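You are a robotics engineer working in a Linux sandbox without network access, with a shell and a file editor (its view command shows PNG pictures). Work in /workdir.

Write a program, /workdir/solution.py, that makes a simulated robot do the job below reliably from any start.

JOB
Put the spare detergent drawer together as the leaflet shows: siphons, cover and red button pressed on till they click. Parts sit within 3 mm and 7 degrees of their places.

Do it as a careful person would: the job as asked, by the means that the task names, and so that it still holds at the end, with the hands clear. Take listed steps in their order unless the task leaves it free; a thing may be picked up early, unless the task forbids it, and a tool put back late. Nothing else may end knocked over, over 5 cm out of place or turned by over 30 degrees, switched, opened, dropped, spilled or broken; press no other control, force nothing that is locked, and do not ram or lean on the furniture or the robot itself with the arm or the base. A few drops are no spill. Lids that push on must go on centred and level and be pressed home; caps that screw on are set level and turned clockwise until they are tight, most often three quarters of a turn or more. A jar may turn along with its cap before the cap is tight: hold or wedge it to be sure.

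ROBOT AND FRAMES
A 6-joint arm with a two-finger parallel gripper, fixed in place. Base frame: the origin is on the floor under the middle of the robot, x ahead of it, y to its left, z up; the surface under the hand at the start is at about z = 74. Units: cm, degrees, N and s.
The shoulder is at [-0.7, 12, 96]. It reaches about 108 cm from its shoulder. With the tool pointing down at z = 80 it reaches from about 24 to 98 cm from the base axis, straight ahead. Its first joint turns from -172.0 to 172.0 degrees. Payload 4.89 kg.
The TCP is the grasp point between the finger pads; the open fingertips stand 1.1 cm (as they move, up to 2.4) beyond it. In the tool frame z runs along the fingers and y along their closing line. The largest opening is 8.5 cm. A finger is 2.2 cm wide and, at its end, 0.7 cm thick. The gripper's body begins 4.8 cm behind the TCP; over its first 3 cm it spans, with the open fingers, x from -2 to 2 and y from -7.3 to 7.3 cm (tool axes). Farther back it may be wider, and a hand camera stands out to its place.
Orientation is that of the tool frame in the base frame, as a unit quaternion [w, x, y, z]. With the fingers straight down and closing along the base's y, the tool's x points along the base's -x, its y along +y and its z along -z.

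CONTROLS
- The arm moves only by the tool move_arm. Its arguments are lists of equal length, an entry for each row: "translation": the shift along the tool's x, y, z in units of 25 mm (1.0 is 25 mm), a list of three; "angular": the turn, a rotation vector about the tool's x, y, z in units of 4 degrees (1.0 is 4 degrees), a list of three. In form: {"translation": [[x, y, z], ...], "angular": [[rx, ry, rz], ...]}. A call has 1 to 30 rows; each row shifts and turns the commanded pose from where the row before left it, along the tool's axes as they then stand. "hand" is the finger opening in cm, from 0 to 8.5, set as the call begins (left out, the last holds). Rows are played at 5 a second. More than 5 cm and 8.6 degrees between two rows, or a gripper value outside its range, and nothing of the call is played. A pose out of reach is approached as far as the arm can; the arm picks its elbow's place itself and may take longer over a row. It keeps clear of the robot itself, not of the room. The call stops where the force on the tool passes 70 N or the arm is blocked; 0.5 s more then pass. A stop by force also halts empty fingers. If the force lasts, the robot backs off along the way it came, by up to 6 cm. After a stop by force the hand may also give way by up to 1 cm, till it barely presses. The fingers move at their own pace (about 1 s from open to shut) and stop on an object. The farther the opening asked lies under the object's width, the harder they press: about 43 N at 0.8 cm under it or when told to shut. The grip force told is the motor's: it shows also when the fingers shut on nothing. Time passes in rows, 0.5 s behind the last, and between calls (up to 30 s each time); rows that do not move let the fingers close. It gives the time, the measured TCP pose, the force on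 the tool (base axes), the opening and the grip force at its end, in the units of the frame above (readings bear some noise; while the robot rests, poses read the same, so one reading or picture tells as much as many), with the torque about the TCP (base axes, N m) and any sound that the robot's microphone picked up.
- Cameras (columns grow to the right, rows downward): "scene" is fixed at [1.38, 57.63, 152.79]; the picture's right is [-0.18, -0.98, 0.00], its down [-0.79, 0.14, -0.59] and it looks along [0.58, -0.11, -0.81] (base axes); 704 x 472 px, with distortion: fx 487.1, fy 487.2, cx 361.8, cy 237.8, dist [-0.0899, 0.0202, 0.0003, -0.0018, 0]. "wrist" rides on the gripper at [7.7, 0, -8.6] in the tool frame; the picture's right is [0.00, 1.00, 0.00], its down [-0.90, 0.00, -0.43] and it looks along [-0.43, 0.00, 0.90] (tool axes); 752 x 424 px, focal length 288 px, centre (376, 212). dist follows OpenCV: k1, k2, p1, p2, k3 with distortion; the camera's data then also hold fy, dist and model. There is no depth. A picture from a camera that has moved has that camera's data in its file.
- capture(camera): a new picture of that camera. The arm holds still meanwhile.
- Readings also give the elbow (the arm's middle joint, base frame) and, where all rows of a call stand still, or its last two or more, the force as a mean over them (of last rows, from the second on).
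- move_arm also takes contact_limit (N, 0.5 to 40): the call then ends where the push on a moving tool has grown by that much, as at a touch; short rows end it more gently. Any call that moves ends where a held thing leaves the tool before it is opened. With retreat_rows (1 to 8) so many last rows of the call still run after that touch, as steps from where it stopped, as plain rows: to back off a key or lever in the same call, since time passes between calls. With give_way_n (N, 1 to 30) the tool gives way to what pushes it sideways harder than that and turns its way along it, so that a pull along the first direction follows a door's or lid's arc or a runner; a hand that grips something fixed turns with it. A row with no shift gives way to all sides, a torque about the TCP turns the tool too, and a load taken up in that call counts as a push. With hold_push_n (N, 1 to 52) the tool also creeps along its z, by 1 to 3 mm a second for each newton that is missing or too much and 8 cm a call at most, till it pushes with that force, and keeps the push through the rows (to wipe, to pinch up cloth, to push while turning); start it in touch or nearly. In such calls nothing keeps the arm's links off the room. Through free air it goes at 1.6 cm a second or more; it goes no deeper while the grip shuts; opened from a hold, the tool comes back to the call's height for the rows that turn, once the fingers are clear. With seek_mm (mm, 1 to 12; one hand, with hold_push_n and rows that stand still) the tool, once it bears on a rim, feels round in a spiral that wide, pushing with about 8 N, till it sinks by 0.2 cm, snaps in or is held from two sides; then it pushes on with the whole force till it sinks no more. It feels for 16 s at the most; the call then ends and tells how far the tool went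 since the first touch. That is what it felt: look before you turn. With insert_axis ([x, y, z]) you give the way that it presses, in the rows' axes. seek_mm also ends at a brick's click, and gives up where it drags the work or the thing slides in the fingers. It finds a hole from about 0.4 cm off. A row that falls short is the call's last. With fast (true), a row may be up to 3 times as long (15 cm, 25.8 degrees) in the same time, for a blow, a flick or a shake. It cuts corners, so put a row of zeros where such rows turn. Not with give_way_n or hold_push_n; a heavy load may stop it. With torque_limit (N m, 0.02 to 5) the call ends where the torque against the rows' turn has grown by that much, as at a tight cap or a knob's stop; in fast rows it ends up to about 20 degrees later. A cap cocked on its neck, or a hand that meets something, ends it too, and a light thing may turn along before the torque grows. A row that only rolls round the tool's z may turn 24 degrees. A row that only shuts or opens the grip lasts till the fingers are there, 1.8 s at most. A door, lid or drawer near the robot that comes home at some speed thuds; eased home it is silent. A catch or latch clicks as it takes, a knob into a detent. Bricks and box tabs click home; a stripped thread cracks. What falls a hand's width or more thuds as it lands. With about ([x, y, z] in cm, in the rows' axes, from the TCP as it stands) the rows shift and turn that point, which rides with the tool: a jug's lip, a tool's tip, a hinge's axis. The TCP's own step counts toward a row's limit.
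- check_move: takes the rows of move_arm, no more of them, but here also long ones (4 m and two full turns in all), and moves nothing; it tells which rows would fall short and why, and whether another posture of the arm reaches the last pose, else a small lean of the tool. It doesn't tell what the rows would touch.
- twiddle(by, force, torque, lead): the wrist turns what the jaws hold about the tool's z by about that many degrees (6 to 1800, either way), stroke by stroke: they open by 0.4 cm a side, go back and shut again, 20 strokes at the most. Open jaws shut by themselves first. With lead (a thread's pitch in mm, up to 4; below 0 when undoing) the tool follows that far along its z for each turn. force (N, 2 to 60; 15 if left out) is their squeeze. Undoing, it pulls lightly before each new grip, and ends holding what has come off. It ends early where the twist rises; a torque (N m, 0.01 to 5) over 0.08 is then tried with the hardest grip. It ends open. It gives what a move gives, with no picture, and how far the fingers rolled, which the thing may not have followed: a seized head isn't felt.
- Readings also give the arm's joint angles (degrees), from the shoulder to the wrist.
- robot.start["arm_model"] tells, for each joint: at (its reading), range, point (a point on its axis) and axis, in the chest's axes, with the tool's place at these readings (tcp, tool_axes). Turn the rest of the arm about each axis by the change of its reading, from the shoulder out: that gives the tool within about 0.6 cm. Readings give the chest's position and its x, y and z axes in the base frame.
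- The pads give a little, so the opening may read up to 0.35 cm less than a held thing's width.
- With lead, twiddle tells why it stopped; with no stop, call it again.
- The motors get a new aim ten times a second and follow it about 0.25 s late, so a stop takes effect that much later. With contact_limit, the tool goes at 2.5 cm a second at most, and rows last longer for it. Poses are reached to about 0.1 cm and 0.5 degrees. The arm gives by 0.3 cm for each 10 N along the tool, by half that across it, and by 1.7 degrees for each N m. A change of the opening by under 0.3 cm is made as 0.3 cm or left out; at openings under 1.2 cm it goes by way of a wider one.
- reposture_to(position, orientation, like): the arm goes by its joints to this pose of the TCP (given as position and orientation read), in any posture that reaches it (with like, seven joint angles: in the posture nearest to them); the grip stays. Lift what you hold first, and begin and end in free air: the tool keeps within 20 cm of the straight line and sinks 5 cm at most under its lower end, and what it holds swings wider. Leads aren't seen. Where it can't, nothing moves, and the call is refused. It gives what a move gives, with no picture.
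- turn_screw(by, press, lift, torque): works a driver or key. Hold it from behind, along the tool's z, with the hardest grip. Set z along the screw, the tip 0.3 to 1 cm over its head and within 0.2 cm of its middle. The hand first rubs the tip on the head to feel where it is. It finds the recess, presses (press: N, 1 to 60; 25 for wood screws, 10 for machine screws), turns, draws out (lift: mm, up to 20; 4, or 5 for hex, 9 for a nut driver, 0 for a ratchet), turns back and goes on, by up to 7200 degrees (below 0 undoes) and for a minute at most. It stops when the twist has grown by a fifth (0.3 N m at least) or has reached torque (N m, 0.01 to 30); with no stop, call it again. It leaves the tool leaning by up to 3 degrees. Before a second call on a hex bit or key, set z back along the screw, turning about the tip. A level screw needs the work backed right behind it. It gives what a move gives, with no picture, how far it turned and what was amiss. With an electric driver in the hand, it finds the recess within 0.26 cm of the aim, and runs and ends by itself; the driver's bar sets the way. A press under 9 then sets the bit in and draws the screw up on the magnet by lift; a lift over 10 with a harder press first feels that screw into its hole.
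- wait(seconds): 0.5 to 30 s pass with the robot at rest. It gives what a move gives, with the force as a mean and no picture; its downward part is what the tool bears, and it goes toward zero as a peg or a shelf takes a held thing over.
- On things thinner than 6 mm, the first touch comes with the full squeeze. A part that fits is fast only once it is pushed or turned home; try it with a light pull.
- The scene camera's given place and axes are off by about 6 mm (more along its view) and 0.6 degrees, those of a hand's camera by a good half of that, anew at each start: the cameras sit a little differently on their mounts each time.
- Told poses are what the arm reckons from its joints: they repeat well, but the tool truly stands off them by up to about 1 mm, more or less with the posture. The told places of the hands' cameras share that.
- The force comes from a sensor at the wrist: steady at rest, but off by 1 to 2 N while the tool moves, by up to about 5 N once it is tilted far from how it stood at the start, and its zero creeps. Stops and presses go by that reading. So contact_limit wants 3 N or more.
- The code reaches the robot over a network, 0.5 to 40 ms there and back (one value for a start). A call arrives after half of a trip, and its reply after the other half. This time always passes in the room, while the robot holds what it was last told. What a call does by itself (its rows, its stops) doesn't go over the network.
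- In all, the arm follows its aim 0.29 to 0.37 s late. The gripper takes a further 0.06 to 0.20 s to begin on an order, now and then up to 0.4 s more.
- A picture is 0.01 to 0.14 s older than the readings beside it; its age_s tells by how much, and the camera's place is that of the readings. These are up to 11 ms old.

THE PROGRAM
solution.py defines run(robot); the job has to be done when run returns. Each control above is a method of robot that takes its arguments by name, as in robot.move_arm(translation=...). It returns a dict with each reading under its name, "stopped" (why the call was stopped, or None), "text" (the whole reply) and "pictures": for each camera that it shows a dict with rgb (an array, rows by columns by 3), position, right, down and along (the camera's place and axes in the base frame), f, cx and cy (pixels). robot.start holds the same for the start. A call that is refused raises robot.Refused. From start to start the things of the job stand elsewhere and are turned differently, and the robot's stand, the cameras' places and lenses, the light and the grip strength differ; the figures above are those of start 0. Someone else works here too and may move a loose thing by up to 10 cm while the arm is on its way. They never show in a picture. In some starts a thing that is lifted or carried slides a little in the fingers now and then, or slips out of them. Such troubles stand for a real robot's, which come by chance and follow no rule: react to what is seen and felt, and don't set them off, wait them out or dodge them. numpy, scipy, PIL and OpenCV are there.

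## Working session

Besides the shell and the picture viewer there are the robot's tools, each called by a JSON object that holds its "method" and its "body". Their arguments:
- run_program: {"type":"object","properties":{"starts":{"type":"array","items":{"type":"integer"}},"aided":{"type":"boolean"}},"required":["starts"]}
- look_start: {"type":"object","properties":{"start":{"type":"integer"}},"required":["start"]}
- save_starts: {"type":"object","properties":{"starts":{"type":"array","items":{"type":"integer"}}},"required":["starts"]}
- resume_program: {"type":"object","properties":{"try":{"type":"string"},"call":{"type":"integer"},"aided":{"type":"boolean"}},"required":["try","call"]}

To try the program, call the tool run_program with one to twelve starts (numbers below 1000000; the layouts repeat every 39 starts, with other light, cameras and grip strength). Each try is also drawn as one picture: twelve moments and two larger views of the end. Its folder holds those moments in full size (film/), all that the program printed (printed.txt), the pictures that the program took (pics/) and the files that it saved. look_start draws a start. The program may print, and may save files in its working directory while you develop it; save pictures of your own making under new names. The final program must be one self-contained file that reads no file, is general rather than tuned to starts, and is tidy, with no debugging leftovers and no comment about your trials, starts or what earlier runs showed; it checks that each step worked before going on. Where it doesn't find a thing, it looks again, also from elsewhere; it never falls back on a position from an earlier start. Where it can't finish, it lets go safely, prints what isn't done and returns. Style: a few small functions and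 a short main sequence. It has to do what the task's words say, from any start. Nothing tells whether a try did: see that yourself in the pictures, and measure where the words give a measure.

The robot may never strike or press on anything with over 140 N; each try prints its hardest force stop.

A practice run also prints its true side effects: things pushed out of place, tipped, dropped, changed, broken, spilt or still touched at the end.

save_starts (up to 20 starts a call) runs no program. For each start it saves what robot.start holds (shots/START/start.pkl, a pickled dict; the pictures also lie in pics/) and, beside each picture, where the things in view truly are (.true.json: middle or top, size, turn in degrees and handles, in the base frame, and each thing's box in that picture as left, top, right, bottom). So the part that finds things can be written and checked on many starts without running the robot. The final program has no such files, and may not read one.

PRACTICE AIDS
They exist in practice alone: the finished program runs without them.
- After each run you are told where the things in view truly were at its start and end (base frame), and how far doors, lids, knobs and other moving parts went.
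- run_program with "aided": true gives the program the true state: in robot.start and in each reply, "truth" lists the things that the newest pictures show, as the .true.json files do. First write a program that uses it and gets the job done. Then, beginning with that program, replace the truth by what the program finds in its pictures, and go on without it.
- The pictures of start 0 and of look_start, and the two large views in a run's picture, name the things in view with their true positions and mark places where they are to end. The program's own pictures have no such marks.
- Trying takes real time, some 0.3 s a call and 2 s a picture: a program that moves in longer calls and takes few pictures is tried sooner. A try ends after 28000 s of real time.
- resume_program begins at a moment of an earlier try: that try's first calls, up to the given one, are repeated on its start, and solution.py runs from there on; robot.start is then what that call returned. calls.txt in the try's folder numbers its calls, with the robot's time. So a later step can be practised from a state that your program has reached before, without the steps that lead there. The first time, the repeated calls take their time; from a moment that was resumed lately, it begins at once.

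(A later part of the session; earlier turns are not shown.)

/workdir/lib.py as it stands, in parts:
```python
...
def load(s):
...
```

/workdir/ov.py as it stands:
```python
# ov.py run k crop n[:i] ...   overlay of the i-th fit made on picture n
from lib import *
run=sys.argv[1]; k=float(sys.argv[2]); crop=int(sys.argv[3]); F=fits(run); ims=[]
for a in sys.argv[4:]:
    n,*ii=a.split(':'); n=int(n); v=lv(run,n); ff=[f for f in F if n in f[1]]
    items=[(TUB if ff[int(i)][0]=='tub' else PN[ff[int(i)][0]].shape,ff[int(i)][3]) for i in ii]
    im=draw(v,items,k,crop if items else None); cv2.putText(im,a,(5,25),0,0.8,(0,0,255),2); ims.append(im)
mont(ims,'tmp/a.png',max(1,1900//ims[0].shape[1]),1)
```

View /workdir/start0/pics/000_scene.png

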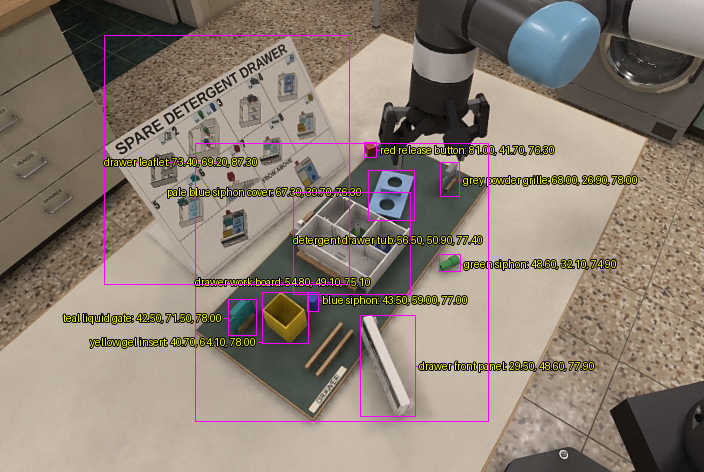

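```bash
cd /workdir && ls runs runs/010_start0 | head -90 && cut -c1-190 runs/010_start0/log.txt | sed -n 1,140p
```

```text
runs:
002_start1
004_start0
005_start15
005_start2
005_start4
006_start4
007_start4
008_start0
008_start2
009_start1
009_start11
009_start14
009_start16
009_start18
009_start21
009_start3
009_start4
009_start5
009_start7
009_start8
009_start9
010_start0
011_start0

runs/010_start0:
calls.txt
film
film.png
fits.pkl
log.txt
pics
printed.txt
solution.py
v002.pkl
v004.pkl
v006.pkl
v009.pkl
v011.pkl
v013.pkl
v015.pkl
v017.pkl
v019.pkl
v021.pkl
v023.pkl
v027.pkl
v034.pkl
v041.pkl
v043.pkl
v046.pkl
v053.pkl
v069.pkl
v071.pkl
v074.pkl
v081.pkl
v097.pkl
v099.pkl
v101.pkl
v108.pkl
v115.pkl
v117.pkl
v121.pkl
v128.pkl
v141.pkl
v144.pkl
v147.pkl
v154.pkl
v156.pkl
v164.pkl
v166.pkl
v169.pkl
v176.pkl
v192.pkl
v194.pkl
v197.pkl
v200.pkl
v207.pkl
v209.pkl
v216.pkl
v218.pkl
v221.pkl
v228.pkl
v233.pkl
v235.pkl
v242.pkl
v244.pkl
v247.pkl
   #1 t3 12r {'hand': 8.5} -> [ 0.   -3.95 33.7 ] tilt 13.6 F[1. 1. 1.] gap 8.50/0  
   #2 picture
  fit[find_tub] tub share 0.38 moved [0.31 2.14 0.23] [-0.   0.1  1.3] 
  fit[find_tub] tub share 0.92 moved [-0.41 -0.04  0.2 ] [ 0.8 -0.   1.1] 
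   #3 t6 8r {'hand': 8.5} -> [-0.22 -2.59 16.55] tilt 2.4 F[-0.  0.  1.] gap 8.50/0  
   #4 picture
   #5 t12 25r {'hand': 8.5} -> [-2.54  0.89 16.56] tilt 2.1 F[-0. -0.  0.] gap 8.50/0  
   #6 picture
   #7 t18 30r {'hand': 8.5} -> [ 1.54  0.49 16.51] tilt 1.4 F[ 1.  0. -0.] gap 8.50/0  
   #8 t21 9r {'hand': 8.5} -> [ 2.68  0.36 16.49] tilt 2.2 F[-0.  0.  0.] gap 8.50/0  
   #9 picture
   #10 t25 20r {'hand': 8.5} -> [ -0.98 -10.87  16.44] tilt 29.8 F[-2. -2. -0.] gap 8.50/0  
   #11 picture
   #12 t30 20r {'hand': 8.5} -> [ 0.21  2.75 14.42] tilt 22.7 F[0. 1. 1.] gap 8.50/0  
   #13 picture
   #14 t33 10r {'hand': 8.5} -> [22.67 -3.03 24.76] tilt 10.6 F[1. 1. 1.] gap 8.50/0  
   #15 picture
   #16 t36 11r {'hand': 8.5} -> [ -0.4  -21.3   24.79] tilt 10.5 F[1. 0. 0.] gap 8.50/0  
   #17 picture
   #18 t39 10r {'hand': 8.5} -> [-23.12  -9.28  24.73] tilt 10.5 F[1. 0. 1.] gap 8.50/0  
   #19 picture
  locate green siphon 0.80 [  7.67 -17.63  -0.14] tilt 85.8 yaw 63 vs truth [-0.    0.08  0.24] tilt 86
  locate blue siphon 0.73 [-15.1   -2.2    1.91] tilt 0.9 yaw 44 vs truth [-0.14  0.17  0.19] tilt 0
  locate siphon cover 0.81 [15.54  1.    1.25] tilt 0.2 yaw 108 vs truth [0.03 0.11 0.23] tilt 0
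  locate teal gate 0.64 [-24.58   5.93   2.97] tilt 1.8 yaw -180 vs truth [-0.11  0.12  0.26] tilt 2
  locate teal gate 0.63 [-24.58   5.92   2.97] tilt 2.0 yaw -180 vs truth [-0.11  0.12  0.25] tilt 2
  locate red button 0.85 [23.82 12.06  1.26] tilt 0.1 yaw 151 vs truth [-0.    0.09  0.25] tilt 0
  locate red button 0.86 [23.82 12.05  1.26] tilt 0.8 yaw 151 vs truth [-0.01  0.09  0.24] tilt 0
  locate yellow insert 0.86 [-20.59  -0.59   2.93] tilt 0.4 yaw 87 vs truth [-0.09  0.09  0.21] tilt 0
  locate yellow insert 0.87 [-20.59  -0.59   2.93] tilt 0.4 yaw 87 vs truth [-0.09  0.09  0.21] tilt 0
  locate grey grille 0.61 [25.07 -7.64  2.95] tilt 1.7 yaw -180 vs truth [-0.02  0.06  0.23] tilt 2
  locate front panel 0.77 [-17.53 -19.43   2.89] tilt 5.8 yaw -123 vs truth [-0.02  0.09  0.27] tilt 6
  locate front panel 0.00 None
ASSEMBLE green siphon
   #20 t56 14r {'hand': 8.5} -> [  6.74 -19.66  10.56] tilt 2.4 F[-0.  0.  0.] gap 8.50/0  
   #21 picture
   #22 t62 23r {'hand': 8.5} -> [  9.77 -18.13  10.65] tilt 2.4 F[ 0. -0.  0.] gap 8.50/0  
   #23 picture
  locate green siphon 0.83 [  7.66 -17.6   -0.18] tilt 86.1 yaw 63 vs truth [0.01 0.1  0.2 ] tilt 86
  plan green siphon None
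  plan green siphon w2.02 open 3.4 lean 41->45 tip [ 0.   -0.07  2.25] to [ 24.  -25.   -1.1]
PICK green siphon
   #24 t69 30r {'hand': 3.42} -> [  9.46 -18.37  10.97] tilt 31.5 F[-0. -2.  1.] gap 3.43/0  
   #25 t72 11r {'hand': 3.42} -> [  9.32 -18.48   9.35] tilt 41.0 F[-1. -3.  2.] gap 3.43/0  
   #26 t75 4r {'contact_limit': 10} -> [  9.34 -18.47   5.14] tilt 41.0 F[-0. -3.  2.] gap 3.43/0  
   #27 picture
  fit[pick] green siphon share 0.78 moved [-0.   -0.    0.08] [0.3 0.2 0. ] vs truth [0.04 0.03 0.19] tilt 86
   #28 t76 4r {} -> [  9.41 -18.41   4.53] tilt 41.3 F[-1. -3.  2.] gap 3.43/0  
   #29 t78 6r {'contact_limit': 7} -> [  9.4  -18.48   1.58] tilt 41.3 F[-2. -3.  2.] gap 3.43/0  
   #30 t79 1r {'hand': 1.02} -> [  9.4  -18.49   1.57] tilt 41.3 F[-2. -3.  2.] gap 1.93/34  
   #31 t81 7r {} -> [  9.37 -18.56  10.52] tilt 41.3 F[-1. -3.  1.] gap 1.93/33  
PUT_DOWN
   #32 t85 14r {} -> [ 22.4  -24.48  11.79] tilt 45.1 F[-1.  2. -0.] gap 1.93/34  
   #33 t88 6r {'contact_limit': 10} -> [ 22.44 -24.64   4.32] tilt 45.1 F[-1.  3.  1.] gap 1.93/33  
   #34 picture
  fit[sense_load] green siphon share 0.74 moved [ 0.   -0.01  0.18] [ 1.6  0.  -0. ] vs truth [-0.03  0.11  0.17] tilt 0
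  fit[sense_load] green siphon share 0.73 moved [0.01 0.02 0.21] [ 0.1 -0.1 -0. ] vs truth [-0.08  0.19  0.2 ] tilt 0
   #35 t90 4r {} -> [ 22.35 -24.51   3.46] tilt 46.7 F[-1.  2.  1.] gap 1.93/33  
   #36 t92 9r {'contact_limit': 4} -> [ 22.37 -24.51   2.68] tilt 46.6 F[-1.  2.  1.] gap 1.93/33 stopped in row 8: the force on the tool changed by as much as was aske 
LET_GO
   #37 t94 1r {'hand': 2.7199999999999998} -> [ 22.37 -24.51   2.68] tilt 46.3 F[-1.  2.  1.] gap 2.73/0  
   #38 t95 5r {} -> [ 20.18 -23.92   3.96] tilt 46.3 F[-2.  2.  0.] gap 2.73/0  
   #39 t97 6r {} -> [ 20.22 -23.93  10.24] tilt 46.3 F[-1.  2.  0.] gap 2.73/0  
   #40 t101 15r {'hand': 8.5} -> [ 22.12 -25.85  11.66] tilt 2.9 F[0. 0. 0.] gap 8.50/0  
   #41 picture
   #42 t106 23r {'hand': 8.5} -> [ 25.31 -26.74  11.61] tilt 2.6 F[-0.  0.  0.] gap 8.50/0  
   #43 picture
  locate red button 0.78 [24.12 14.78  0.21] tilt 3.6 yaw 165 vs truth [ 2.14  1.81 -0.81] tilt 0
  locate red button 0.79 [24.09 14.69  0.23] tilt 2.4 yaw 166 vs truth [ 2.05  1.77 -0.78] tilt 0
  locate front panel 0.28 [ 28.96 -41.62   2.31] tilt 11.8 yaw 170 vs truth [ 17.24 -48.45  -0.31] tilt 6
  locate green siphon 0.76 [ 24.15 -24.91   0.77] tilt 1.0 yaw 38 vs truth [0.03 0.08 0.15] tilt 0
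  plan green siphon w2.02 open 3.4 lean 0->0 tip [0.  0.  2.2] to [3.04 0.81 0.86]
PICK green siphon
   #44 t113 15r {'hand': 3.42} -> [ 24.17 -24.95   8.87] tilt 0.2 F[0. 0. 0.] gap 3.39/0  
   #45 t114 3r {'contact_limit': 10} -> [ 24.11 -24.9    6.91] tilt 0.2 F[-0. -0.  0.] gap 3.39/0  
   #46 picture
  fit[pick] green siphon share 0.63 moved [ 0.03  0.01 -0.03] [ 0.2 -0.4  0.1] vs truth [0.04 0.06 0.14] tilt 0
   #47 t116 4r {} -> [ 24.18 -24.93   6.49] tilt 0.7 F[ 0. -0.  0.] gap 3.39/0  
   #48 t118 7r {'contact_limit': 7} -> [ 24.14 -24.93   3.32] tilt 0.7 F[ 0. -0.  1.] gap 3.39/0  
   #49 t119 1r {'hand': 1.02} -> [ 24.14 -24.93   3.33] tilt 0.7 F[0. 0. 1.] gap 1.96/36  
   #50 t122 8r {} -> [ 24.28 -24.93  12.46] tilt 0.5 F[-0. -0.  0.] gap 1.96/35  
INSERT
   #51 t125 13r {} -> [ 2.99  0.88 12.47] tilt 0.1 F[-0. -1.  1.] gap 1.96/36  
   #52 t127 4r {'contact_limit': 10} -> [3.01 0.79 8.23] tilt 0.1 F[-1. -0.  1.] gap 1.96/35  
   #53 picture
  fit[sense_load] green siphon share 0.52 moved [ 0.07 -0.02 -0.01] [-0.8  0.2 -0. ] vs truth [ 0.08  0.13 -0.05] tilt 1
  fit[sense_load] green siphon share 0.46 moved [ 0.18  0.04 -0.33] [-2.6  3.5 -0. ] vs truth [ 0.26  0.31 -0.38] tilt 1
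  fit[aim] tub share 0.93 moved [ 0.01 -0.02  0.05] [ 0.  0. -0.] 
   #54 t129 4r {} -> [3.07 0.63 8.4 ] tilt 1.1 F[-0. -0.  0.] gap 1.96/35  
   #55 t130 2r {} -> [3.08 0.8  8.04] tilt 1.1 F[-0. -1.  1.] gap 1.96/35  
   #56 t133 12r {'contact_limit': 8} -> [3.04 0.8  5.02] tilt 1.0 F[-0. -1.  7.] gap 1.96/35  
LET_GO
   #57 t135 1r {'hand': 2.7199999999999998} -> [3.05 0.81 5.03] tilt 1.1 F[-0. -1.  1.] gap 2.69/0  
   #58 t136 6r {} -> [3.   0.73 7.16] tilt 1.1 F[ 0. -1.  0.] gap 2.69/0  
PRESS green siphon
   #59 t138 4r {} -> [ 2.91  0.73 10.22] tilt 1.1 F[ 0. -1.  0.] gap 2.69/0  
   #60 t139 3r {'hand': 0.0} -> [ 3.15  0.88 10.22] tilt 0.1 F[-0. -1.  1.] gap 0.00/34  
   #61 t141 3r {'contact_limit': 10} -> [3.03 0.93 7.64] tilt 0.2 F[ 0. -1.  1.] gap 0.00/34  
   #62 t142 9r {'contact_limit': 5} -> [3.02 0.88 6.72] tilt 0.1 F[ 0. -0.  1.] gap 0.00/34 stopped in row 5: the force on the tool changed by as much as was aske 
   #63 t144 5r {'hold_push_n': 20} -> [3.03 0.92 6.59] tilt 0.2 F[-4. -3. 20.] gap 0.00/33  
   #64 t146 5r {'hold_push_n': 35} -> [3.04 0.93 6.58] tilt 0.2 F[-7. -5. 34.] gap 0.00/33  
   #65 t147 5r {'hold_push_n': 50} -> [3.04 0.94 6.57] tilt 0.2 F[-11.  -8.  49.] gap 0.00/33  
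   #66 t149 4r {} -> [3.06 0.88 8.24] tilt 0.1 F[ 0. -1. -0.] gap 0.00/35  
ASSEMBLE blue siphon
   #67 t150 3r {} -> [ 2.96  0.85 10.19] tilt 0.2 F[-0. -1. -0.] gap 0.00/34  
   #68 t152 8r {'hand': 8.5} -> [-14.5   -4.16  12.67] tilt 2.4 F[ 0. -1. -0.] gap 8.50/0  
   #69 picture
   #70 t156 19r {'hand': 8.5} -> [-16.97  -3.12  12.63] tilt 2.9 F[-0. -1.  0.] gap 8.50/0  
   #71 picture
  locate grey grille 0.23 [ 9.15 19.12  1.82] tilt 8.2 yaw 175 vs truth [ 7.59 30.26 -0.89] tilt 2
  locate blue siphon 0.68 [-15.01  -2.2    1.92] tilt 0.6 yaw 44 vs truth [-0.07  0.11  0.21] tilt 0
  plan blue siphon w2.02 open 3.4 lean 0->0 tip [0.  0.  2.2] to [ 3.04 -5.31  0.86]
PICK blue siphon
   #72 t164 27r {'hand': 3.42} -> [-15.01  -2.18   8.9 ] tilt 0.3 F[-0.  0.  0.] gap 3.43/0  
   #73 t165 2r {'contact_limit': 10} -> [-15.03  -2.21   8.02] tilt 0.3 F[-0. -1.  1.] gap 3.43/0  
   #74 picture
  fit[pick] blue siphon share 0.64 moved [-0.    0.01 -0.02] [ 0.2  0.2 -0.3] vs truth [-0.07  0.11  0.19] tilt 0
   #75 t166 4r {} -> [-15.03  -2.21   7.62] tilt 0.3 F[-0. -1.  1.] gap 3.43/0  
   #76 t168 7r {'contact_limit': 7} -> [-14.99  -2.24   4.49] tilt 0.3 F[-0. -1.  1.] gap 3.43/0  
   #77 t170 1r {'hand': 1.02} -> [-15.    -2.23   4.49] tilt 0.4 F[ 0. -1.  1.] gap 1.93/32  
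   #78 t172 7r {} -> [-15.    -2.28  12.41] tilt 0.4 F[-0. -0. -1.] gap 1.93/32  
INSERT
   #79 t174 8r {} -> [ 3.08 -5.35 12.41] tilt 0.2 F[ 0. -0.  1.] gap 1.93/32  
   #80 t176 4r {'contact_limit': 10} -> [ 2.99 -5.25  8.27] tilt 0.2 F[ 0. -1.  0.] gap 1.93/31  
   #81 picture
  fit[sense_load] blue siphon share 0.31 moved [-0.08  0.04 -0.03] [0.4 0.3 0. ] vs truth [-0.    0.11  0.15] tilt 0
  fit[sense_load] blue siphon share 0.32 moved [-0.11  0.1  -0.15] [0.  0.2 0. ] vs truth [0.02 0.18 0.03] tilt 0
  fit[aim] tub share 0.93 moved [-0.02 -0.01  0.06] [ 0.1  0.1 -0. ] 
   #82 t178 4r {} -> [ 3.   -5.34  8.39] tilt 0.0 F[-0.  0.  0.] gap 1.93/31  
   #83 t179 2r {} -> [ 3.16 -5.37  8.09] tilt 0.0 F[-1. -0.  0.] gap 1.93/31  
   #84 t182 12r {'contact_limit': 8} -> [ 3.1  -5.37  5.23] tilt 0.0 F[-0.  0.  2.] gap 1.93/32 stopped in row 12: the force on the tool changed by as much as was ask 
LET_GO
   #85 t183 1r {'hand': 2.7199999999999998} -> [ 3.16 -5.47  5.23] tilt 0.0 F[-1. -0.  0.] gap 2.80/0  
   #86 t185 5r {} -> [ 3.24 -5.39  7.73] tilt 0.1 F[ 0.  0. -0.] gap 2.80/0  
PRESS blue siphon
   #87 t186 3r {} -> [ 3.17 -5.35 10.2 ] tilt 0.0 F[-0. -0.  0.] gap 2.80/0  
   #88 t188 7r {'hand': 0.0} -> [ 3.02 -5.35 10.07] tilt 0.0 F[ 0. -0.  0.] gap 0.00/34  
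   #89 t190 3r {'contact_limit': 10} -> [ 3.06 -5.44  7.94] tilt 0.0 F[ 0. -0.  1.] gap 0.00/34  
   #90 t191 9r {'contact_limit': 5} -> [ 3.07 -5.45  6.73] tilt 0.2 F[-0.  0.  1.] gap 0.00/33 stopped in row 6: the force on the tool changed by as much as was aske 
   #91 t193 5r {'hold_push_n': 20} -> [ 3.09 -5.41  6.69] tilt 0.0 F[-5. -2. 20.] gap 0.00/33  
```

```bash
cd /workdir && cut -c1-170 runs/010_start0/log.txt | sed -n 141,400p | grep -v "^   #.*picture" | grep -v "hand': 8.5"; cat x1.py | head -50; grep -n "heard" runs/010_start0/calls.txt | head -20; head -5 runs/010_start0/calls.txt | cut -c1-400
```

```text
   #92 t195 5r {'hold_push_n': 35} -> [ 3.06 -5.41  6.58] tilt 0.1 F[-8. -5. 36.] gap 0.00/33  
   #93 t196 5r {'hold_push_n': 50} -> [ 3.06 -5.4   6.57] tilt 0.1 F[-12.  -7.  51.] gap 0.00/33  
   #94 t198 4r {} -> [ 3.05 -5.36  8.3 ] tilt 0.2 F[-1. -0. -0.] gap 0.00/34  
ASSEMBLE grey grille
   #95 t199 3r {} -> [ 3.05 -5.39 10.23] tilt 0.0 F[-0. -0.  1.] gap 0.00/35  
  locate red button 0.79 [24.04 12.9   0.59] tilt 0.2 yaw 152 vs truth [ 0.74  0.54 -0.43] tilt 0
  locate front panel 0.14 [21.89 -6.33  2.84] tilt 2.2 yaw 154 vs truth [ 37.15 -18.46   0.22] tilt 6
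  locate grey grille 0.67 [25.01 -7.6   2.94] tilt 1.4 yaw 180 vs truth [-0.04  0.13  0.23] tilt 2
  plan grey grille w1.22 open 2.6 lean 0->0 tip [0.  0.  4.6] to [3.04 6.12 1.12]
PICK grey grille
   #100 t217 29r {'hand': 2.62} -> [25.03 -7.55 10.48] tilt 0.1 F[-0. -0.  0.] gap 2.62/0  
  fit[pick] grey grille share 0.73 moved [-0.03  0.08  0.01] [1.2 0.  0.3] vs truth [-0.02  0.12  0.27] tilt 2
   #102 t219 4r {} -> [24.98 -7.53 10.02] tilt 1.2 F[-0. -0.  1.] gap 2.62/0  
   #103 t220 6r {'contact_limit': 7} -> [25.11 -7.52  7.13] tilt 1.2 F[ 0. -0.  0.] gap 2.62/0  
   #104 t222 1r {'hand': 0.21999999999999997} -> [25.11 -7.52  7.13] tilt 1.2 F[ 0. -0.  0.] gap 1.19/35  
   #105 t224 7r {} -> [25.1  -7.53 14.81] tilt 1.2 F[ 0. -0.  0.] gap 1.19/35  
INSERT
   #106 t226 10r {} -> [ 3.05  6.22 14.76] tilt 0.2 F[-0. -0.  0.] gap 1.19/35  
   #107 t228 3r {'contact_limit': 10} -> [ 3.09  6.09 12.24] tilt 0.2 F[0. 0. 1.] gap 1.19/35  
  fit[sense_load] grey grille share 0.55 moved [ 0.09 -0.01 -0.06] [0.2 0.6 0.3] vs truth [-0.06  0.12  0.2 ] tilt 0
  fit[sense_load] grey grille share 0.55 moved [ 0.14 -0.01 -0.07] [ 0.3 -0.2  0.3] vs truth [-0.07  0.13  0.19] tilt 0
  fit[aim] tub share 0.94 moved [-0.01 -0.03  0.05] [-0.   0.1  0.2] 
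   #109 t230 4r {} -> [ 3.19  6.16 12.35] tilt 0.6 F[0. 0. 0.] gap 1.19/35  
   #110 t231 2r {} -> [ 3.21  6.07 12.  ] tilt 0.6 F[0. 0. 0.] gap 1.19/35  
   #111 t235 17r {'contact_limit': 8} -> [3.14 6.07 7.54] tilt 0.5 F[-0. -0.  1.] gap 1.19/34 stopped in row 17: the force on the tool changed by as much as was ask 
LET_GO
   #112 t236 1r {'hand': 1.92} -> [3.14 6.05 7.55] tilt 0.8 F[-0.  0.  1.] gap 1.89/0  
   #113 t238 5r {} -> [ 3.13  6.05 10.07] tilt 0.8 F[ 0.  0. -0.] gap 1.89/0  
ASSEMBLE siphon cover
  locate yellow insert 0.06 [ 8.17 18.28  1.54] tilt 91.2 yaw 164 vs truth [33.6  -6.85 -1.17] tilt 0
  locate siphon cover 0.87 [15.5   1.01  1.24] tilt 0.1 yaw 108 vs truth [0.   0.14 0.22] tilt 0
  plan siphon cover w1.2 open 2.6 lean 0->0 tip [0.   0.   1.25] to [ 3.04 -2.26  3.98]
PICK siphon cover
   #118 t253 30r {'hand': 2.5999999999999996} -> [16.19  0.49 10.42] tilt 0.7 F[-0. -0.  0.] gap 2.62/0  
   #119 t256 11r {'hand': 2.5999999999999996} -> [15.44  1.04  8.92] tilt 0.4 F[-0.  0.  0.] gap 2.62/0  
   #120 t257 3r {'contact_limit': 10} -> [15.52  1.    7.2 ] tilt 0.3 F[-1.  0.  1.] gap 2.62/0  
  fit[pick] siphon cover share 0.79 moved [-0.03 -0.02  0.02] [ 0.2 -0.1 -0. ] vs truth [0.01 0.11 0.24] tilt 0
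   #122 t259 4r {} -> [15.52  0.98  6.67] tilt 0.3 F[ 0. -1.  1.] gap 2.62/0  
   #123 t260 6r {'contact_limit': 7} -> [15.48  0.98  3.67] tilt 0.3 F[-0. -0.  1.] gap 2.62/0  
   #124 t262 1r {'hand': 0.19999999999999996} -> [15.48  0.98  3.67] tilt 0.3 F[-0. -0.  1.] gap 1.19/34  
   #125 t264 7r {} -> [15.48  0.97 11.54] tilt 0.3 F[ 0. -1. -0.] gap 1.19/34  
INSERT
   #126 t268 17r {} -> [ 3.06 -2.28 11.42] tilt 0.3 F[-0. -0. -0.] gap 1.19/34  
   #127 t270 3r {'contact_limit': 10} -> [ 3.04 -2.19  8.88] tilt 0.3 F[-0. -1.  0.] gap 1.19/34  
  fit[sense_load] siphon cover share 0.73 moved [ 0.05 -0.    0.06] [-0.   0.2  0.1] vs truth [-0.1   0.11  0.19] tilt 1
  fit[sense_load] siphon cover share 0.74 moved [ 0.04 -0.01  0.08] [-0.   0.7  0.1] vs truth [-0.1   0.11  0.21] tilt 1
  fit[aim] tub share 0.86 moved [ 0.01 -0.03  0.03] [0.  0.  0.1] 
   #129 t271 4r {} -> [ 3.09 -2.29  8.85] tilt 0.5 F[-1.  0.  1.] gap 1.19/34  
   #130 t272 2r {} -> [ 3.23 -2.32  8.56] tilt 0.5 F[-1. -0.  0.] gap 1.19/34  
   #131 t274 5r {'contact_limit': 8} -> [ 3.14 -2.28  7.79] tilt 0.4 F[-1. -0.  0.] gap 1.19/33 stopped in row 5: the force on the tool changed by as much as was aske 
LET_GO
   #132 t275 1r {'hand': 1.9} -> [ 3.14 -2.28  7.79] tilt 0.5 F[-1. -0.  0.] gap 1.89/0  
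   #133 t277 5r {} -> [ 3.19 -2.36 10.3 ] tilt 0.5 F[-0. -1. -0.] gap 1.89/0  
PRESS siphon cover
   #134 t278 3r {'hand': 0.0} -> [ 3.09 -2.18 10.16] tilt 0.3 F[-1. -0.  1.] gap 0.00/34  
   #135 t280 9r {'contact_limit': 5} -> [ 3.05 -2.19  8.85] tilt 0.3 F[-0. -0.  2.] gap 0.00/34 stopped in row 7: the force on the tool changed by as much as was aske 
   #136 t282 5r {'hold_push_n': 20} -> [ 3.04 -2.15  8.81] tilt 0.1 F[-4. -3. 20.] gap 0.00/33  
   #137 t283 5r {'hold_push_n': 35} -> [ 3.03 -2.22  8.72] tilt 0.1 F[-8. -5. 35.] gap 0.00/33  
   #138 t285 5r {'hold_push_n': 50} -> [ 3.02 -2.21  8.72] tilt 0.1 F[-11.  -7.  50.] gap 0.00/32  
   #139 t286 4r {} -> [ 3.05 -2.27 10.38] tilt 0.3 F[-1. -0.  0.] gap 0.00/35  
ASSEMBLE teal gate
  locate teal gate 0.69 [-24.52   5.95   2.9 ] tilt 1.7 yaw -180 vs truth [-0.06  0.1   0.19] tilt 2
  plan teal gate w1.22 open 2.6 lean 2->0 tip [0.  0.  4.6] to [-3.44  4.01  1.12]
PICK teal gate
   #145 t304 30r {'hand': 2.62} -> [-24.45   6.13  10.56] tilt 1.7 F[-0.  0.  1.] gap 2.62/0  
   #146 t305 1r {'hand': 2.62} -> [-24.46   6.08  10.57] tilt 1.7 F[-0.  0.  0.] gap 2.62/0  
  fit[pick] teal gate share 0.81 moved [-0.06  0.    0.01] [ 0.1 -0.1  0. ] vs truth [-0.01  0.06  0.2 ] tilt 2
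   #148 t306 4r {} -> [-24.46   6.11   9.96] tilt 2.1 F[-0. -1.  1.] gap 2.62/0  
   #149 t308 6r {'contact_limit': 7} -> [-24.38   6.     6.99] tilt 2.1 F[-0. -0.  0.] gap 2.62/0  
   #150 t310 1r {'hand': 0.21999999999999997} -> [-24.37   5.99   7.  ] tilt 2.1 F[-1. -0.  1.] gap 1.19/33  
   #151 t312 7r {} -> [-24.43   6.02  14.84] tilt 2.1 F[-0. -0. -0.] gap 1.19/34  
INSERT
   #152 t314 9r {} -> [-3.45  3.93 14.88] tilt 0.3 F[-1.  0.  1.] gap 1.19/34  
   #153 t316 3r {'contact_limit': 10} -> [-3.42  4.   12.21] tilt 0.3 F[-0. -1.  1.] gap 1.19/34  
  fit[sense_load] teal gate share 0.88 moved [ 0.04 -0.03  0.02] [-0.6  0.3 -0.3] vs truth [-0.02  0.07  0.25] tilt 1
  fit[sense_load] teal gate share 0.90 moved [ 0.05 -0.06  0.05] [-0.8  0.4  0.3] vs truth [-0.02  0.1   0.28] tilt 1
  fit[aim] tub share 0.76 moved [ 0.06 -0.03  0.03] [ 0.  -0.   0.1] 
   #155 t317 4r {} -> [-3.37  4.02 12.22] tilt 0.6 F[-1. -0.  1.] gap 1.19/34  
  fit[sense_load] teal gate share 0.90 moved [ 0.02 -0.03  0.02] [-0.3 -0.1  0.5] vs truth [-0.02  0.04  0.18] tilt 0
  fit[sense_load] teal gate share 0.89 moved [ 0.03 -0.03  0.03] [-0.2 -0.1  0.5] vs truth [-0.03  0.05  0.19] tilt 0
  fit[aim] tub share 0.77 moved [ 0.04 -0.04  0.03] [0.  0.  0.1] 
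   #157 t319 4r {} -> [-3.28  4.02 12.2 ] tilt 0.6 F[-0. -0.  0.] gap 1.19/34  
   #158 t320 1r {} -> [-3.35  3.98 11.92] tilt 0.6 F[-0. -0.  1.] gap 1.19/33  
   #159 t324 17r {'contact_limit': 8} -> [-3.32  3.96  7.39] tilt 0.7 F[1. 0. 8.] gap 1.19/34  
LET_GO
   #160 t325 1r {'hand': 1.92} -> [-3.33  3.96  7.4 ] tilt 0.7 F[-1. -0.  0.] gap 1.89/0  
   #161 t327 6r {} -> [-3.33  3.91  9.51] tilt 0.7 F[-0.  0. -0.] gap 1.89/0  
ASSEMBLE red button
   #162 t328 2r {} -> [-3.33  3.93 10.21] tilt 0.7 F[-0. -0.  0.] gap 1.89/0  
  locate yellow insert 0.00 None
  locate red button 0.84 [23.82 12.1   1.22] tilt 0.5 yaw 152 vs truth [0.02 0.13 0.2 ] tilt 0
  plan red button w2.0 open 3.4 lean 0->0 tip [0.  0.  0.8] to [-3.41  9.84  3.28]
PICK red button
   #167 t342 17r {'hand': 3.4} -> [23.84 12.11  8.86] tilt 0.3 F[ 0. -1.  0.] gap 3.43/0  
   #168 t344 3r {'contact_limit': 10} -> [23.84 12.11  6.72] tilt 0.3 F[-0. -1.  1.] gap 3.43/0  
  fit[pick] red button share 0.87 moved [-0.01 -0.03 -0.  ] [-0.1 -0.   0.4] vs truth [0.05 0.13 0.2 ] tilt 0
   #170 t345 4r {} -> [23.83 12.11  6.22] tilt 0.5 F[-0. -0.  0.] gap 3.43/0  
   #171 t347 7r {'contact_limit': 7} -> [23.81 12.1   3.21] tilt 0.4 F[-1. -0.  1.] gap 3.43/0  
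   #172 t348 1r {'hand': 1.0} -> [23.8  12.1   3.22] tilt 0.4 F[-1. -0.  1.] gap 1.99/38  
   #173 t350 7r {} -> [23.78 12.11 11.02] tilt 0.4 F[-0. -1. -0.] gap 1.99/38  
INSERT
   #174 t353 11r {} -> [-3.37  9.75 11.03] tilt 0.3 F[ 0. -0.  0.] gap 1.99/38  
   #175 t355 3r {'contact_limit': 10} -> [-3.39  9.81  8.27] tilt 0.2 F[-0. -0.  1.] gap 1.99/39  
  fit[sense_load] red button share 0.81 moved [ 0.01  0.   -0.  ] [1.2 0.  0. ] vs truth [-0.05  0.04  0.26] tilt 1
  fit[sense_load] red button share 0.81 moved [ 0.01  0.   -0.01] [1.4 0.  0. ] vs truth [-0.04  0.04  0.25] tilt 1
  fit[aim] tub share 0.83 moved [ 0.06 -0.08  0.04] [ 0. -0.  0.] 
   #177 t357 4r {} -> [-3.34  9.71  8.21] tilt 1.1 F[-0. -1.  0.] gap 1.99/38  
   #178 t357 1r {} -> [-3.34  9.72  7.9 ] tilt 1.1 F[-1.  0.  1.] gap 1.99/38  
   #179 t359 7r {'contact_limit': 8} -> [-3.32  9.74  6.34] tilt 1.1 F[ 0. -0.  2.] gap 1.99/38 stopped in row 7: the force on the tool changed by as much as was aske 
LET_GO
   #180 t360 1r {'hand': 2.7} -> [-3.32  9.74  6.33] tilt 1.1 F[-0. -1.  1.] gap 2.73/0  
   #181 t362 5r {} -> [-3.34  9.7   8.81] tilt 1.1 F[-0. -1.  0.] gap 2.73/0  
PRESS red button
   #182 t363 2r {} -> [-3.34  9.7  10.19] tilt 1.1 F[-0. -0.  0.] gap 2.73/0  
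   #183 t364 3r {'hand': 0.0} -> [-3.38  9.78 10.21] tilt 0.3 F[ 0. -1.  0.] gap 0.00/31  
   #184 t366 2r {'contact_limit': 10} -> [-3.27  9.86  8.92] tilt 0.3 F[-0. -0.  1.] gap 0.00/31  
   #185 t367 9r {'contact_limit': 5} -> [-3.26  9.84  7.76] tilt 0.3 F[0. 0. 1.] gap 0.00/31 stopped in row 6: the force on the tool changed by as much as was aske 
   #186 t369 5r {'hold_push_n': 20} -> [-3.25  9.89  7.72] tilt 0.4 F[-3. -3. 19.] gap 0.00/32  
   #187 t370 5r {'hold_push_n': 35} -> [-3.28  9.87  7.6 ] tilt 0.5 F[-7. -3. 34.] gap 0.00/33  
   #188 t372 5r {'hold_push_n': 50} -> [-3.28  9.9   7.59] tilt 0.7 F[-10.  -6.  51.] gap 0.00/32  
   #189 t373 4r {} -> [-3.29  9.83  8.87] tilt 0.4 F[-0. -0.  0.] gap 0.00/30  
ASSEMBLE front panel
   #190 t374 2r {} -> [-3.29  9.82 10.21] tilt 0.3 F[-1. -0.  0.] gap 0.00/30  
  locate front panel 0.79 [-17.51 -19.43   2.81] tilt 5.7 yaw -123 vs truth [-0.01  0.08  0.19] tilt 6
  plan front panel w1.5 open 2.9 lean 6->0 tip [ 0.5  -0.75  5.1 ] to [ 0.   -8.64  0.68]
PICK front panel
   #198 t402 30r {'hand': 2.9} -> [-17.65 -19.76  11.33] tilt 5.0 F[-1. -0.  1.] gap 2.90/0  
   #199 t404 5r {'hand': 2.9} -> [-18.19 -19.97  10.53] tilt 5.8 F[-1. -1.  0.] gap 2.90/0  
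  fit[pick] front panel share 0.73 moved [0.03 0.03 0.07] [ 0.3  0.1 -0. ] vs truth [-0.04  0.05  0.25] tilt 6
   #201 t405 4r {} -> [-18.21 -20.09  10.01] tilt 5.6 F[-1. -1.  1.] gap 2.90/0  
   #202 t407 6r {'contact_limit': 7} -> [-18.22 -20.14   7.07] tilt 5.6 F[-1. -0.  1.] gap 2.90/0  
   #203 t408 1r {'hand': 0.5} -> [-18.22 -20.15   7.07] tilt 5.5 F[-2. -1.  1.] gap 1.61/43  
   #204 t410 7r {} -> [-18.23 -20.15  15.93] tilt 5.4 F[-1. -1. -1.] gap 1.61/43  
INSERT
   #205 t414 18r {} -> [ 0.52 -9.38 15.4 ] tilt 0.6 F[-1.  0. -0.] gap 1.61/42  
   #206 t417 4r {'contact_limit': 10} -> [ 0.49 -9.32 11.34] tilt 0.3 F[-1. -0.  0.] gap 1.61/42  
  fit[sense_load] front panel share 0.61 moved [-0.05 -0.01  0.15] [ 0.1 -0.7 -0.2] vs truth [0.06 0.04 0.35] tilt 0
  fit[sense_load] front panel share 0.76 moved [-0.06 -0.04  0.58] [-0.1 -0.1  0. ] vs truth [0.06 0.01 0.78] tilt 0
  fit[aim] tub share 0.83 moved [-0.02  0.08  0.01] [ 0.  -0.  -0.2] 
   #208 t418 4r {} -> [ 0.48 -9.32 10.78] tilt 0.1 F[-0. -2. -1.] gap 1.61/43  
  fit[sense_load] front panel share 0.78 moved [ 0.   -0.   -0.01] [-0.3  0.   0.1] vs truth [0.08 0.03 0.81] tilt 0
  fit[sense_load] front panel share 0.78 moved [ 0.   -0.01 -0.04] [-0.4  0.   0.1] vs truth [0.07 0.03 0.79] tilt 0
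  fit[aim] tub share 0.87 moved [-0.05  0.1  -0.  ] [-0.   0.  -0.5] 
   #210 t420 4r {} -> [ 0.48 -9.34 10.67] tilt 0.4 F[-3. -2. -0.] gap 1.61/43  
   #211 t421 1r {} -> [ 0.48 -9.34 10.49] tilt 0.3 F[-2. -3. -0.] gap 1.61/43  
   #212 t424 13r {'contact_limit': 8} -> [ 0.53 -9.29  7.71] tilt 0.2 F[-2. -4.  0.] gap 1.61/43 stopped in row 12: the force on the tool changed by as much as was ask 
LET_GO
   #213 t425 1r {'hand': 2.2} -> [ 0.39 -9.22  7.7 ] tilt 0.7 F[-0. -1.  1.] gap 2.20/0  
   #214 t426 6r {} -> [ 0.39 -9.24 10.27] tilt 0.7 F[-0. -1. -0.] gap 2.20/0  
ASSEMBLE yellow insert
  locate yellow insert 0.89 [-20.5   -0.56   2.88] tilt 0.0 yaw 87 vs truth [-0.01  0.04  0.17] tilt 0
  plan yellow insert w5.6 open 7.0 lean 0->0 tip [0.  0.  4.6] to [-3.44 -5.85  1.12]
PICK yellow insert
   #219 t442 30r {'hand': 7.0} -> [-20.56  -0.57  10.  ] tilt 0.4 F[-1. -0.  1.] gap 7.03/0  
   #220 t443 1r {'hand': 7.0} -> [-20.54  -0.57  10.04] tilt 0.2 F[-1. -0.  1.] gap 7.03/0  
  fit[pick] yellow insert share 0.92 moved [-0.02  0.02 -0.  ] [ 0.1 -0.  -0.3] vs truth [-0.03  0.04  0.17] tilt 0
   #222 t445 4r {} -> [-20.47  -0.61   9.54] tilt 0.3 F[-1. -0.  0.] gap 7.03/0  
   #223 t446 6r {'contact_limit': 7} -> [-20.47  -0.65   6.5 ] tilt 0.3 F[-1. -1.  0.] gap 7.03/0  
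   #224 t448 1r {'hand': 4.6} -> [-20.47  -0.65   6.53] tilt 0.3 F[-1. -0.  1.] gap 5.60/36  
   #225 t450 7r {} -> [-20.5   -0.56  14.4 ] tilt 0.3 F[-1. -0. -1.] gap 5.60/36  
INSERT
   #226 t455 21r {} -> [-3.44 -5.87 14.39] tilt 0.3 F[-1. -0. -0.] gap 5.60/37  
   #227 t456 3r {'contact_limit': 10} -> [-3.37 -5.82 12.  ] tilt 0.4 F[-0. -2.  5.] gap 5.60/37  
  fit[sense_load] yellow insert share 0.54 moved [-0.02  0.11 -0.16] [ 0.8 -0.3 -0.5] vs truth [0.05 0.08 0.64] tilt 0
  fit[sense_load] yellow insert share 0.59 moved [ 0.03  0.27 -0.65] [ 2.4 -0.9  0.1] vs truth [0.12 0.12 0.15] tilt 0
  fit[aim] tub share 0.90 moved [-0.02  0.04  0.04] [ 0.   0.  -0.1] 
   #229 t458 4r {} -> [-3.28 -5.82 12.02] tilt 0.8 F[ 2. -2.  5.] gap 5.60/36  
   #230 t459 2r {} -> [-3.29 -5.77 11.99] tilt 1.0 F[ 2. -5. 13.] gap 5.60/37  
   #231 t460 17r {'contact_limit': 8} -> [-3.4  -5.72 11.94] tilt 0.5 F[ 3. -1.  2.] gap 5.60/36 stopped in row 4: the force on the tool changed by as much as was aske 
   #232 t461 2r {} -> [-3.55 -5.81 12.7 ] tilt 1.4 F[-1.  0. -1.] gap 5.60/37  
  fit[sense_load] yellow insert share 0.84 moved [ 0.04 -0.24 -0.47] [-2.   0.   0.2] vs truth [0.06 0.1  0.17] tilt 3
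  fit[sense_load] yellow insert share 0.85 moved [ 0.05 -0.23 -0.48] [-2.1 -0.1  0.2] vs truth [0.07 0.1  0.16] tilt 3
  fit[aim] tub share 0.88 moved [0.04 0.04 0.02] [ 0.   0.  -0.1] 
   #234 t463 4r {} -> [-3.38 -5.86 12.45] tilt 1.5 F[-1. -0. -0.] gap 5.60/37  
  fit[sense_load] yellow insert share 0.84 moved [-0.05 -0.08  0.  ] [-0.9  0.2  0.2] vs truth [-0.02  0.05  0.22] tilt 1
  fit[sense_load] yellow insert share 0.81 moved [-0.05 -0.08  0.  ] [-1.2  0.2  0.2] vs truth [-0.02  0.05  0.22] tilt 1
  fit[aim] tub share 0.90 moved [0.03 0.05 0.03] [ 0.   0.  -0.1] 
   #236 t464 4r {} -> [-3.4  -5.91 12.45] tilt 2.1 F[-2.  0. -0.] gap 5.60/37  
   #237 t465 2r {} -> [-3.35 -5.84 12.09] tilt 2.1 F[-1. -1.  0.] gap 5.60/37  
   #238 t470 17r {'contact_limit': 8} -> [-3.4  -5.79  7.61] tilt 2.1 F[-1. -0.  2.] gap 5.60/36 stopped in row 17: the force on the tool changed by as much as was ask 
LET_GO
   #239 t470 1r {'hand': 6.3} -> [-3.4  -5.79  7.61] tilt 2.1 F[-1. -1.  1.] gap 6.26/0  
   #240 t472 5r {} -> [-3.38 -5.8  10.08] tilt 2.2 F[-1. -0. -0.] gap 6.26/0  
cpu 34.68241532
def run(robot):
    arm=Arm.__new__(Arm); arm.robot=robot; arm.reading=robot.start; arm.clicked=False
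    for f in (20,35,50):
        arm.play([arm.pose]*5,hold_push_n=f)
        print({k:v for k,v in arm.reading.items() if k in('text',)}, list(arm.reading) if f==20 else '')
1 3.3 s move_arm
2 3.3 s capture
3 5.9 s move_arm
4 5.9 s capture
5 11.5 s move_arm
```

```bash
cd /workdir && python ov.py 010_start0 1 0 242 244 247 2>&1 | tail -3; cat runs/011_start0/printed.txt | cut -c1-600 | head -40
```

```text
{'text': "t: 193.0\nposition: [53.97, 44.08, 81.99]\norientation: [0.0, -0.385, 0.923, 0.0]\nft_force: [-4.9, -2.5, 20.0]\nmean force: [-4.01, -2.12, 17.27]\nwrist_torque: [-0.13, 0.09, 0.0]\nfinger_gap: 0.0\nfinger_force: 32.4\njoint angles: [30.7, 33.9, 0.0, 95.9, 129.9, 90.0, -14.6]\nelbow: [26.02, 12.69, 131.3]\njoints allow a turn about the tool's z of: [190.0, -160.0]\nchest position: [-0.04, -0.03, 96.02]\nchest axes: [[1.0, 0.0, 0.0005], [0.0, 1.0, 0.0004], [-0.0005, -0.0004, 1.0]]"} ['stopped', 'text', 't', 'position', 'orientation', 'ft_force', 'mean force', 'wrist_torque', 'finger_g
{'text': "t: 194.6\nposition: [53.97, 44.08, 81.87]\norientation: [0.001, -0.385, 0.923, 0.0]\nft_force: [-8.5, -5.1, 36.2]\nmean force: [-7.82, -4.48, 32.37]\nwrist_torque: [-0.17, 0.2, 0.0]\nfinger_gap: 0.0\nfinger_force: 33.1\njoint angles: [30.7, 34.1, 0.0, 96.0, 130.0, 90.0, -14.6]\nelbow: [26.08, 12.79, 131.19]\njoints allow a turn about the tool's z of: [190.0, -160.0]\nchest position: [-0.08, -0.06, 96.0]\nchest axes: [[1.0, 0.0, 0.0008], [0.0, 1.0, 0.0006], [-0.0008, -0.0006, 1.0]]\nheard: snap"} 
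{'text': "t: 196.2\nposition: [53.98, 44.09, 81.86]\norientation: [0.001, -0.385, 0.923, 0.0]\nft_force: [-11.9, -7.2, 51.6]\nmean force: [-11.27, -6.75, 48.15]\nwrist_torque: [-0.25, 0.31, 0.0]\nfinger_gap: 0.0\nfinger_force: 32.8\njoint angles: [30.7, 34.1, 0.0, 95.9, 130.1, 90.0, -14.6]\nelbow: [26.08, 12.79, 131.19]\njoints allow a turn about the tool's z of: [190.0, -160.0]\nchest position: [-0.11, -0.08, 96.0]\nchest axes: [[1.0, 0.0, 0.0012], [0.0, 1.0, 0.0009], [-0.0012, -0.0009, 1.0]]"} 
```

View /workdir/tmp/a.png

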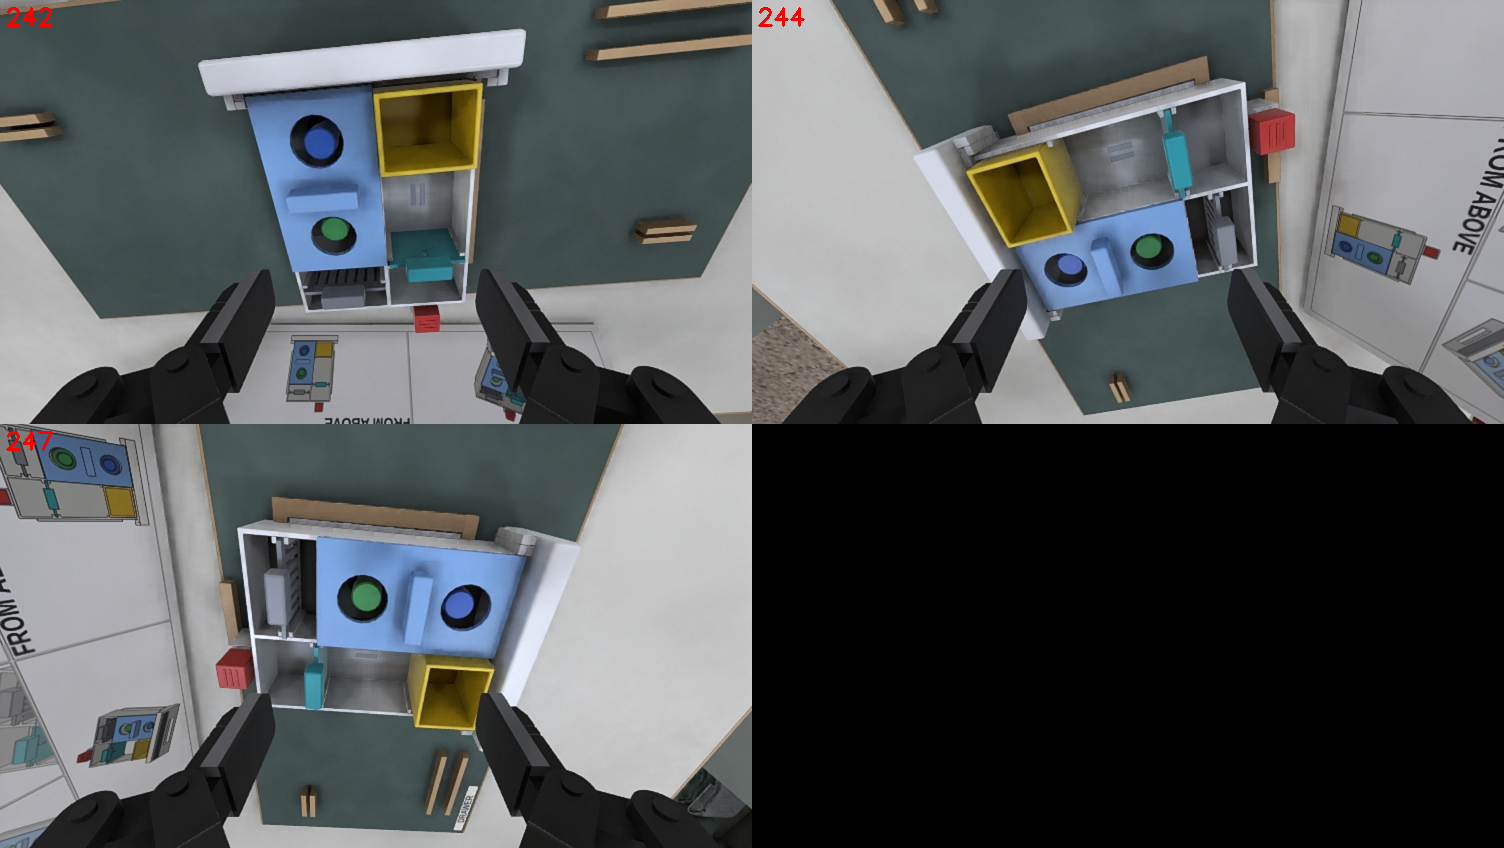

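```bash
cd /workdir && python - <<'E'
import json,glob
for s in range(0,39,3):
    f=glob.glob(f'shots/{s}/pics/*scene*.true.json')[0]
    d=json.load(open(f)); d=d if isinstance(d,list) else d.get('things',d)
    print(s,[(t['name'][-9:],t['centre'] if 'centre' in t else t.get('top'),t.get('size'),t.get('yaw')) for t in d if 'tub' in t['name'] or 'board' in t['name']])
E
python ov.py 010_start0 3 600 53:0 81:0 176:0 108:0 207:1 228:1
```

```text
0 [('rawer tub', [56.5, 50.9, 77.4], [14.4, 19.5, 4.6], -45.0), ('ork board', [54.8, 49.1, 75.1], [62.0, 27.0, 2.3], -45.0)]
3 []
6 []
9 []
12 [('rawer tub', [60.0, 47.4, 77.4], [14.4, 19.5, 4.6], -45.0), ('ork board', [58.3, 45.6, 75.1], [62.0, 27.0, 2.3], -45.0)]
15 []
18 []
21 []
24 [('ork board', [68.9, 42.1, 75.1], [62.0, 27.0, 2.3], -45.0), ('rawer tub', [70.7, 43.8, 77.4], [14.4, 19.5, 4.6], -45.0)]
27 []
30 [('rawer tub', [70.7, 36.8, 77.4], [14.4, 19.5, 4.6], -45.0), ('ork board', [68.9, 35.0, 75.1], [62.0, 27.0, 2.3], -45.0)]
33 [('ork board', [76.0, 42.1, 75.1], [62.0, 27.0, 2.3], -45.0), ('rawer tub', [77.7, 43.8, 77.4], [14.4, 19.5, 4.6], -45.0)]
36 [('rawer tub', [67.1, 47.3, 77.4], [14.4, 19.5, 4.6], -45.0), ('ork board', [65.4, 45.6, 75.1], [62.0, 27.0, 2.3], -45.0)]
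```

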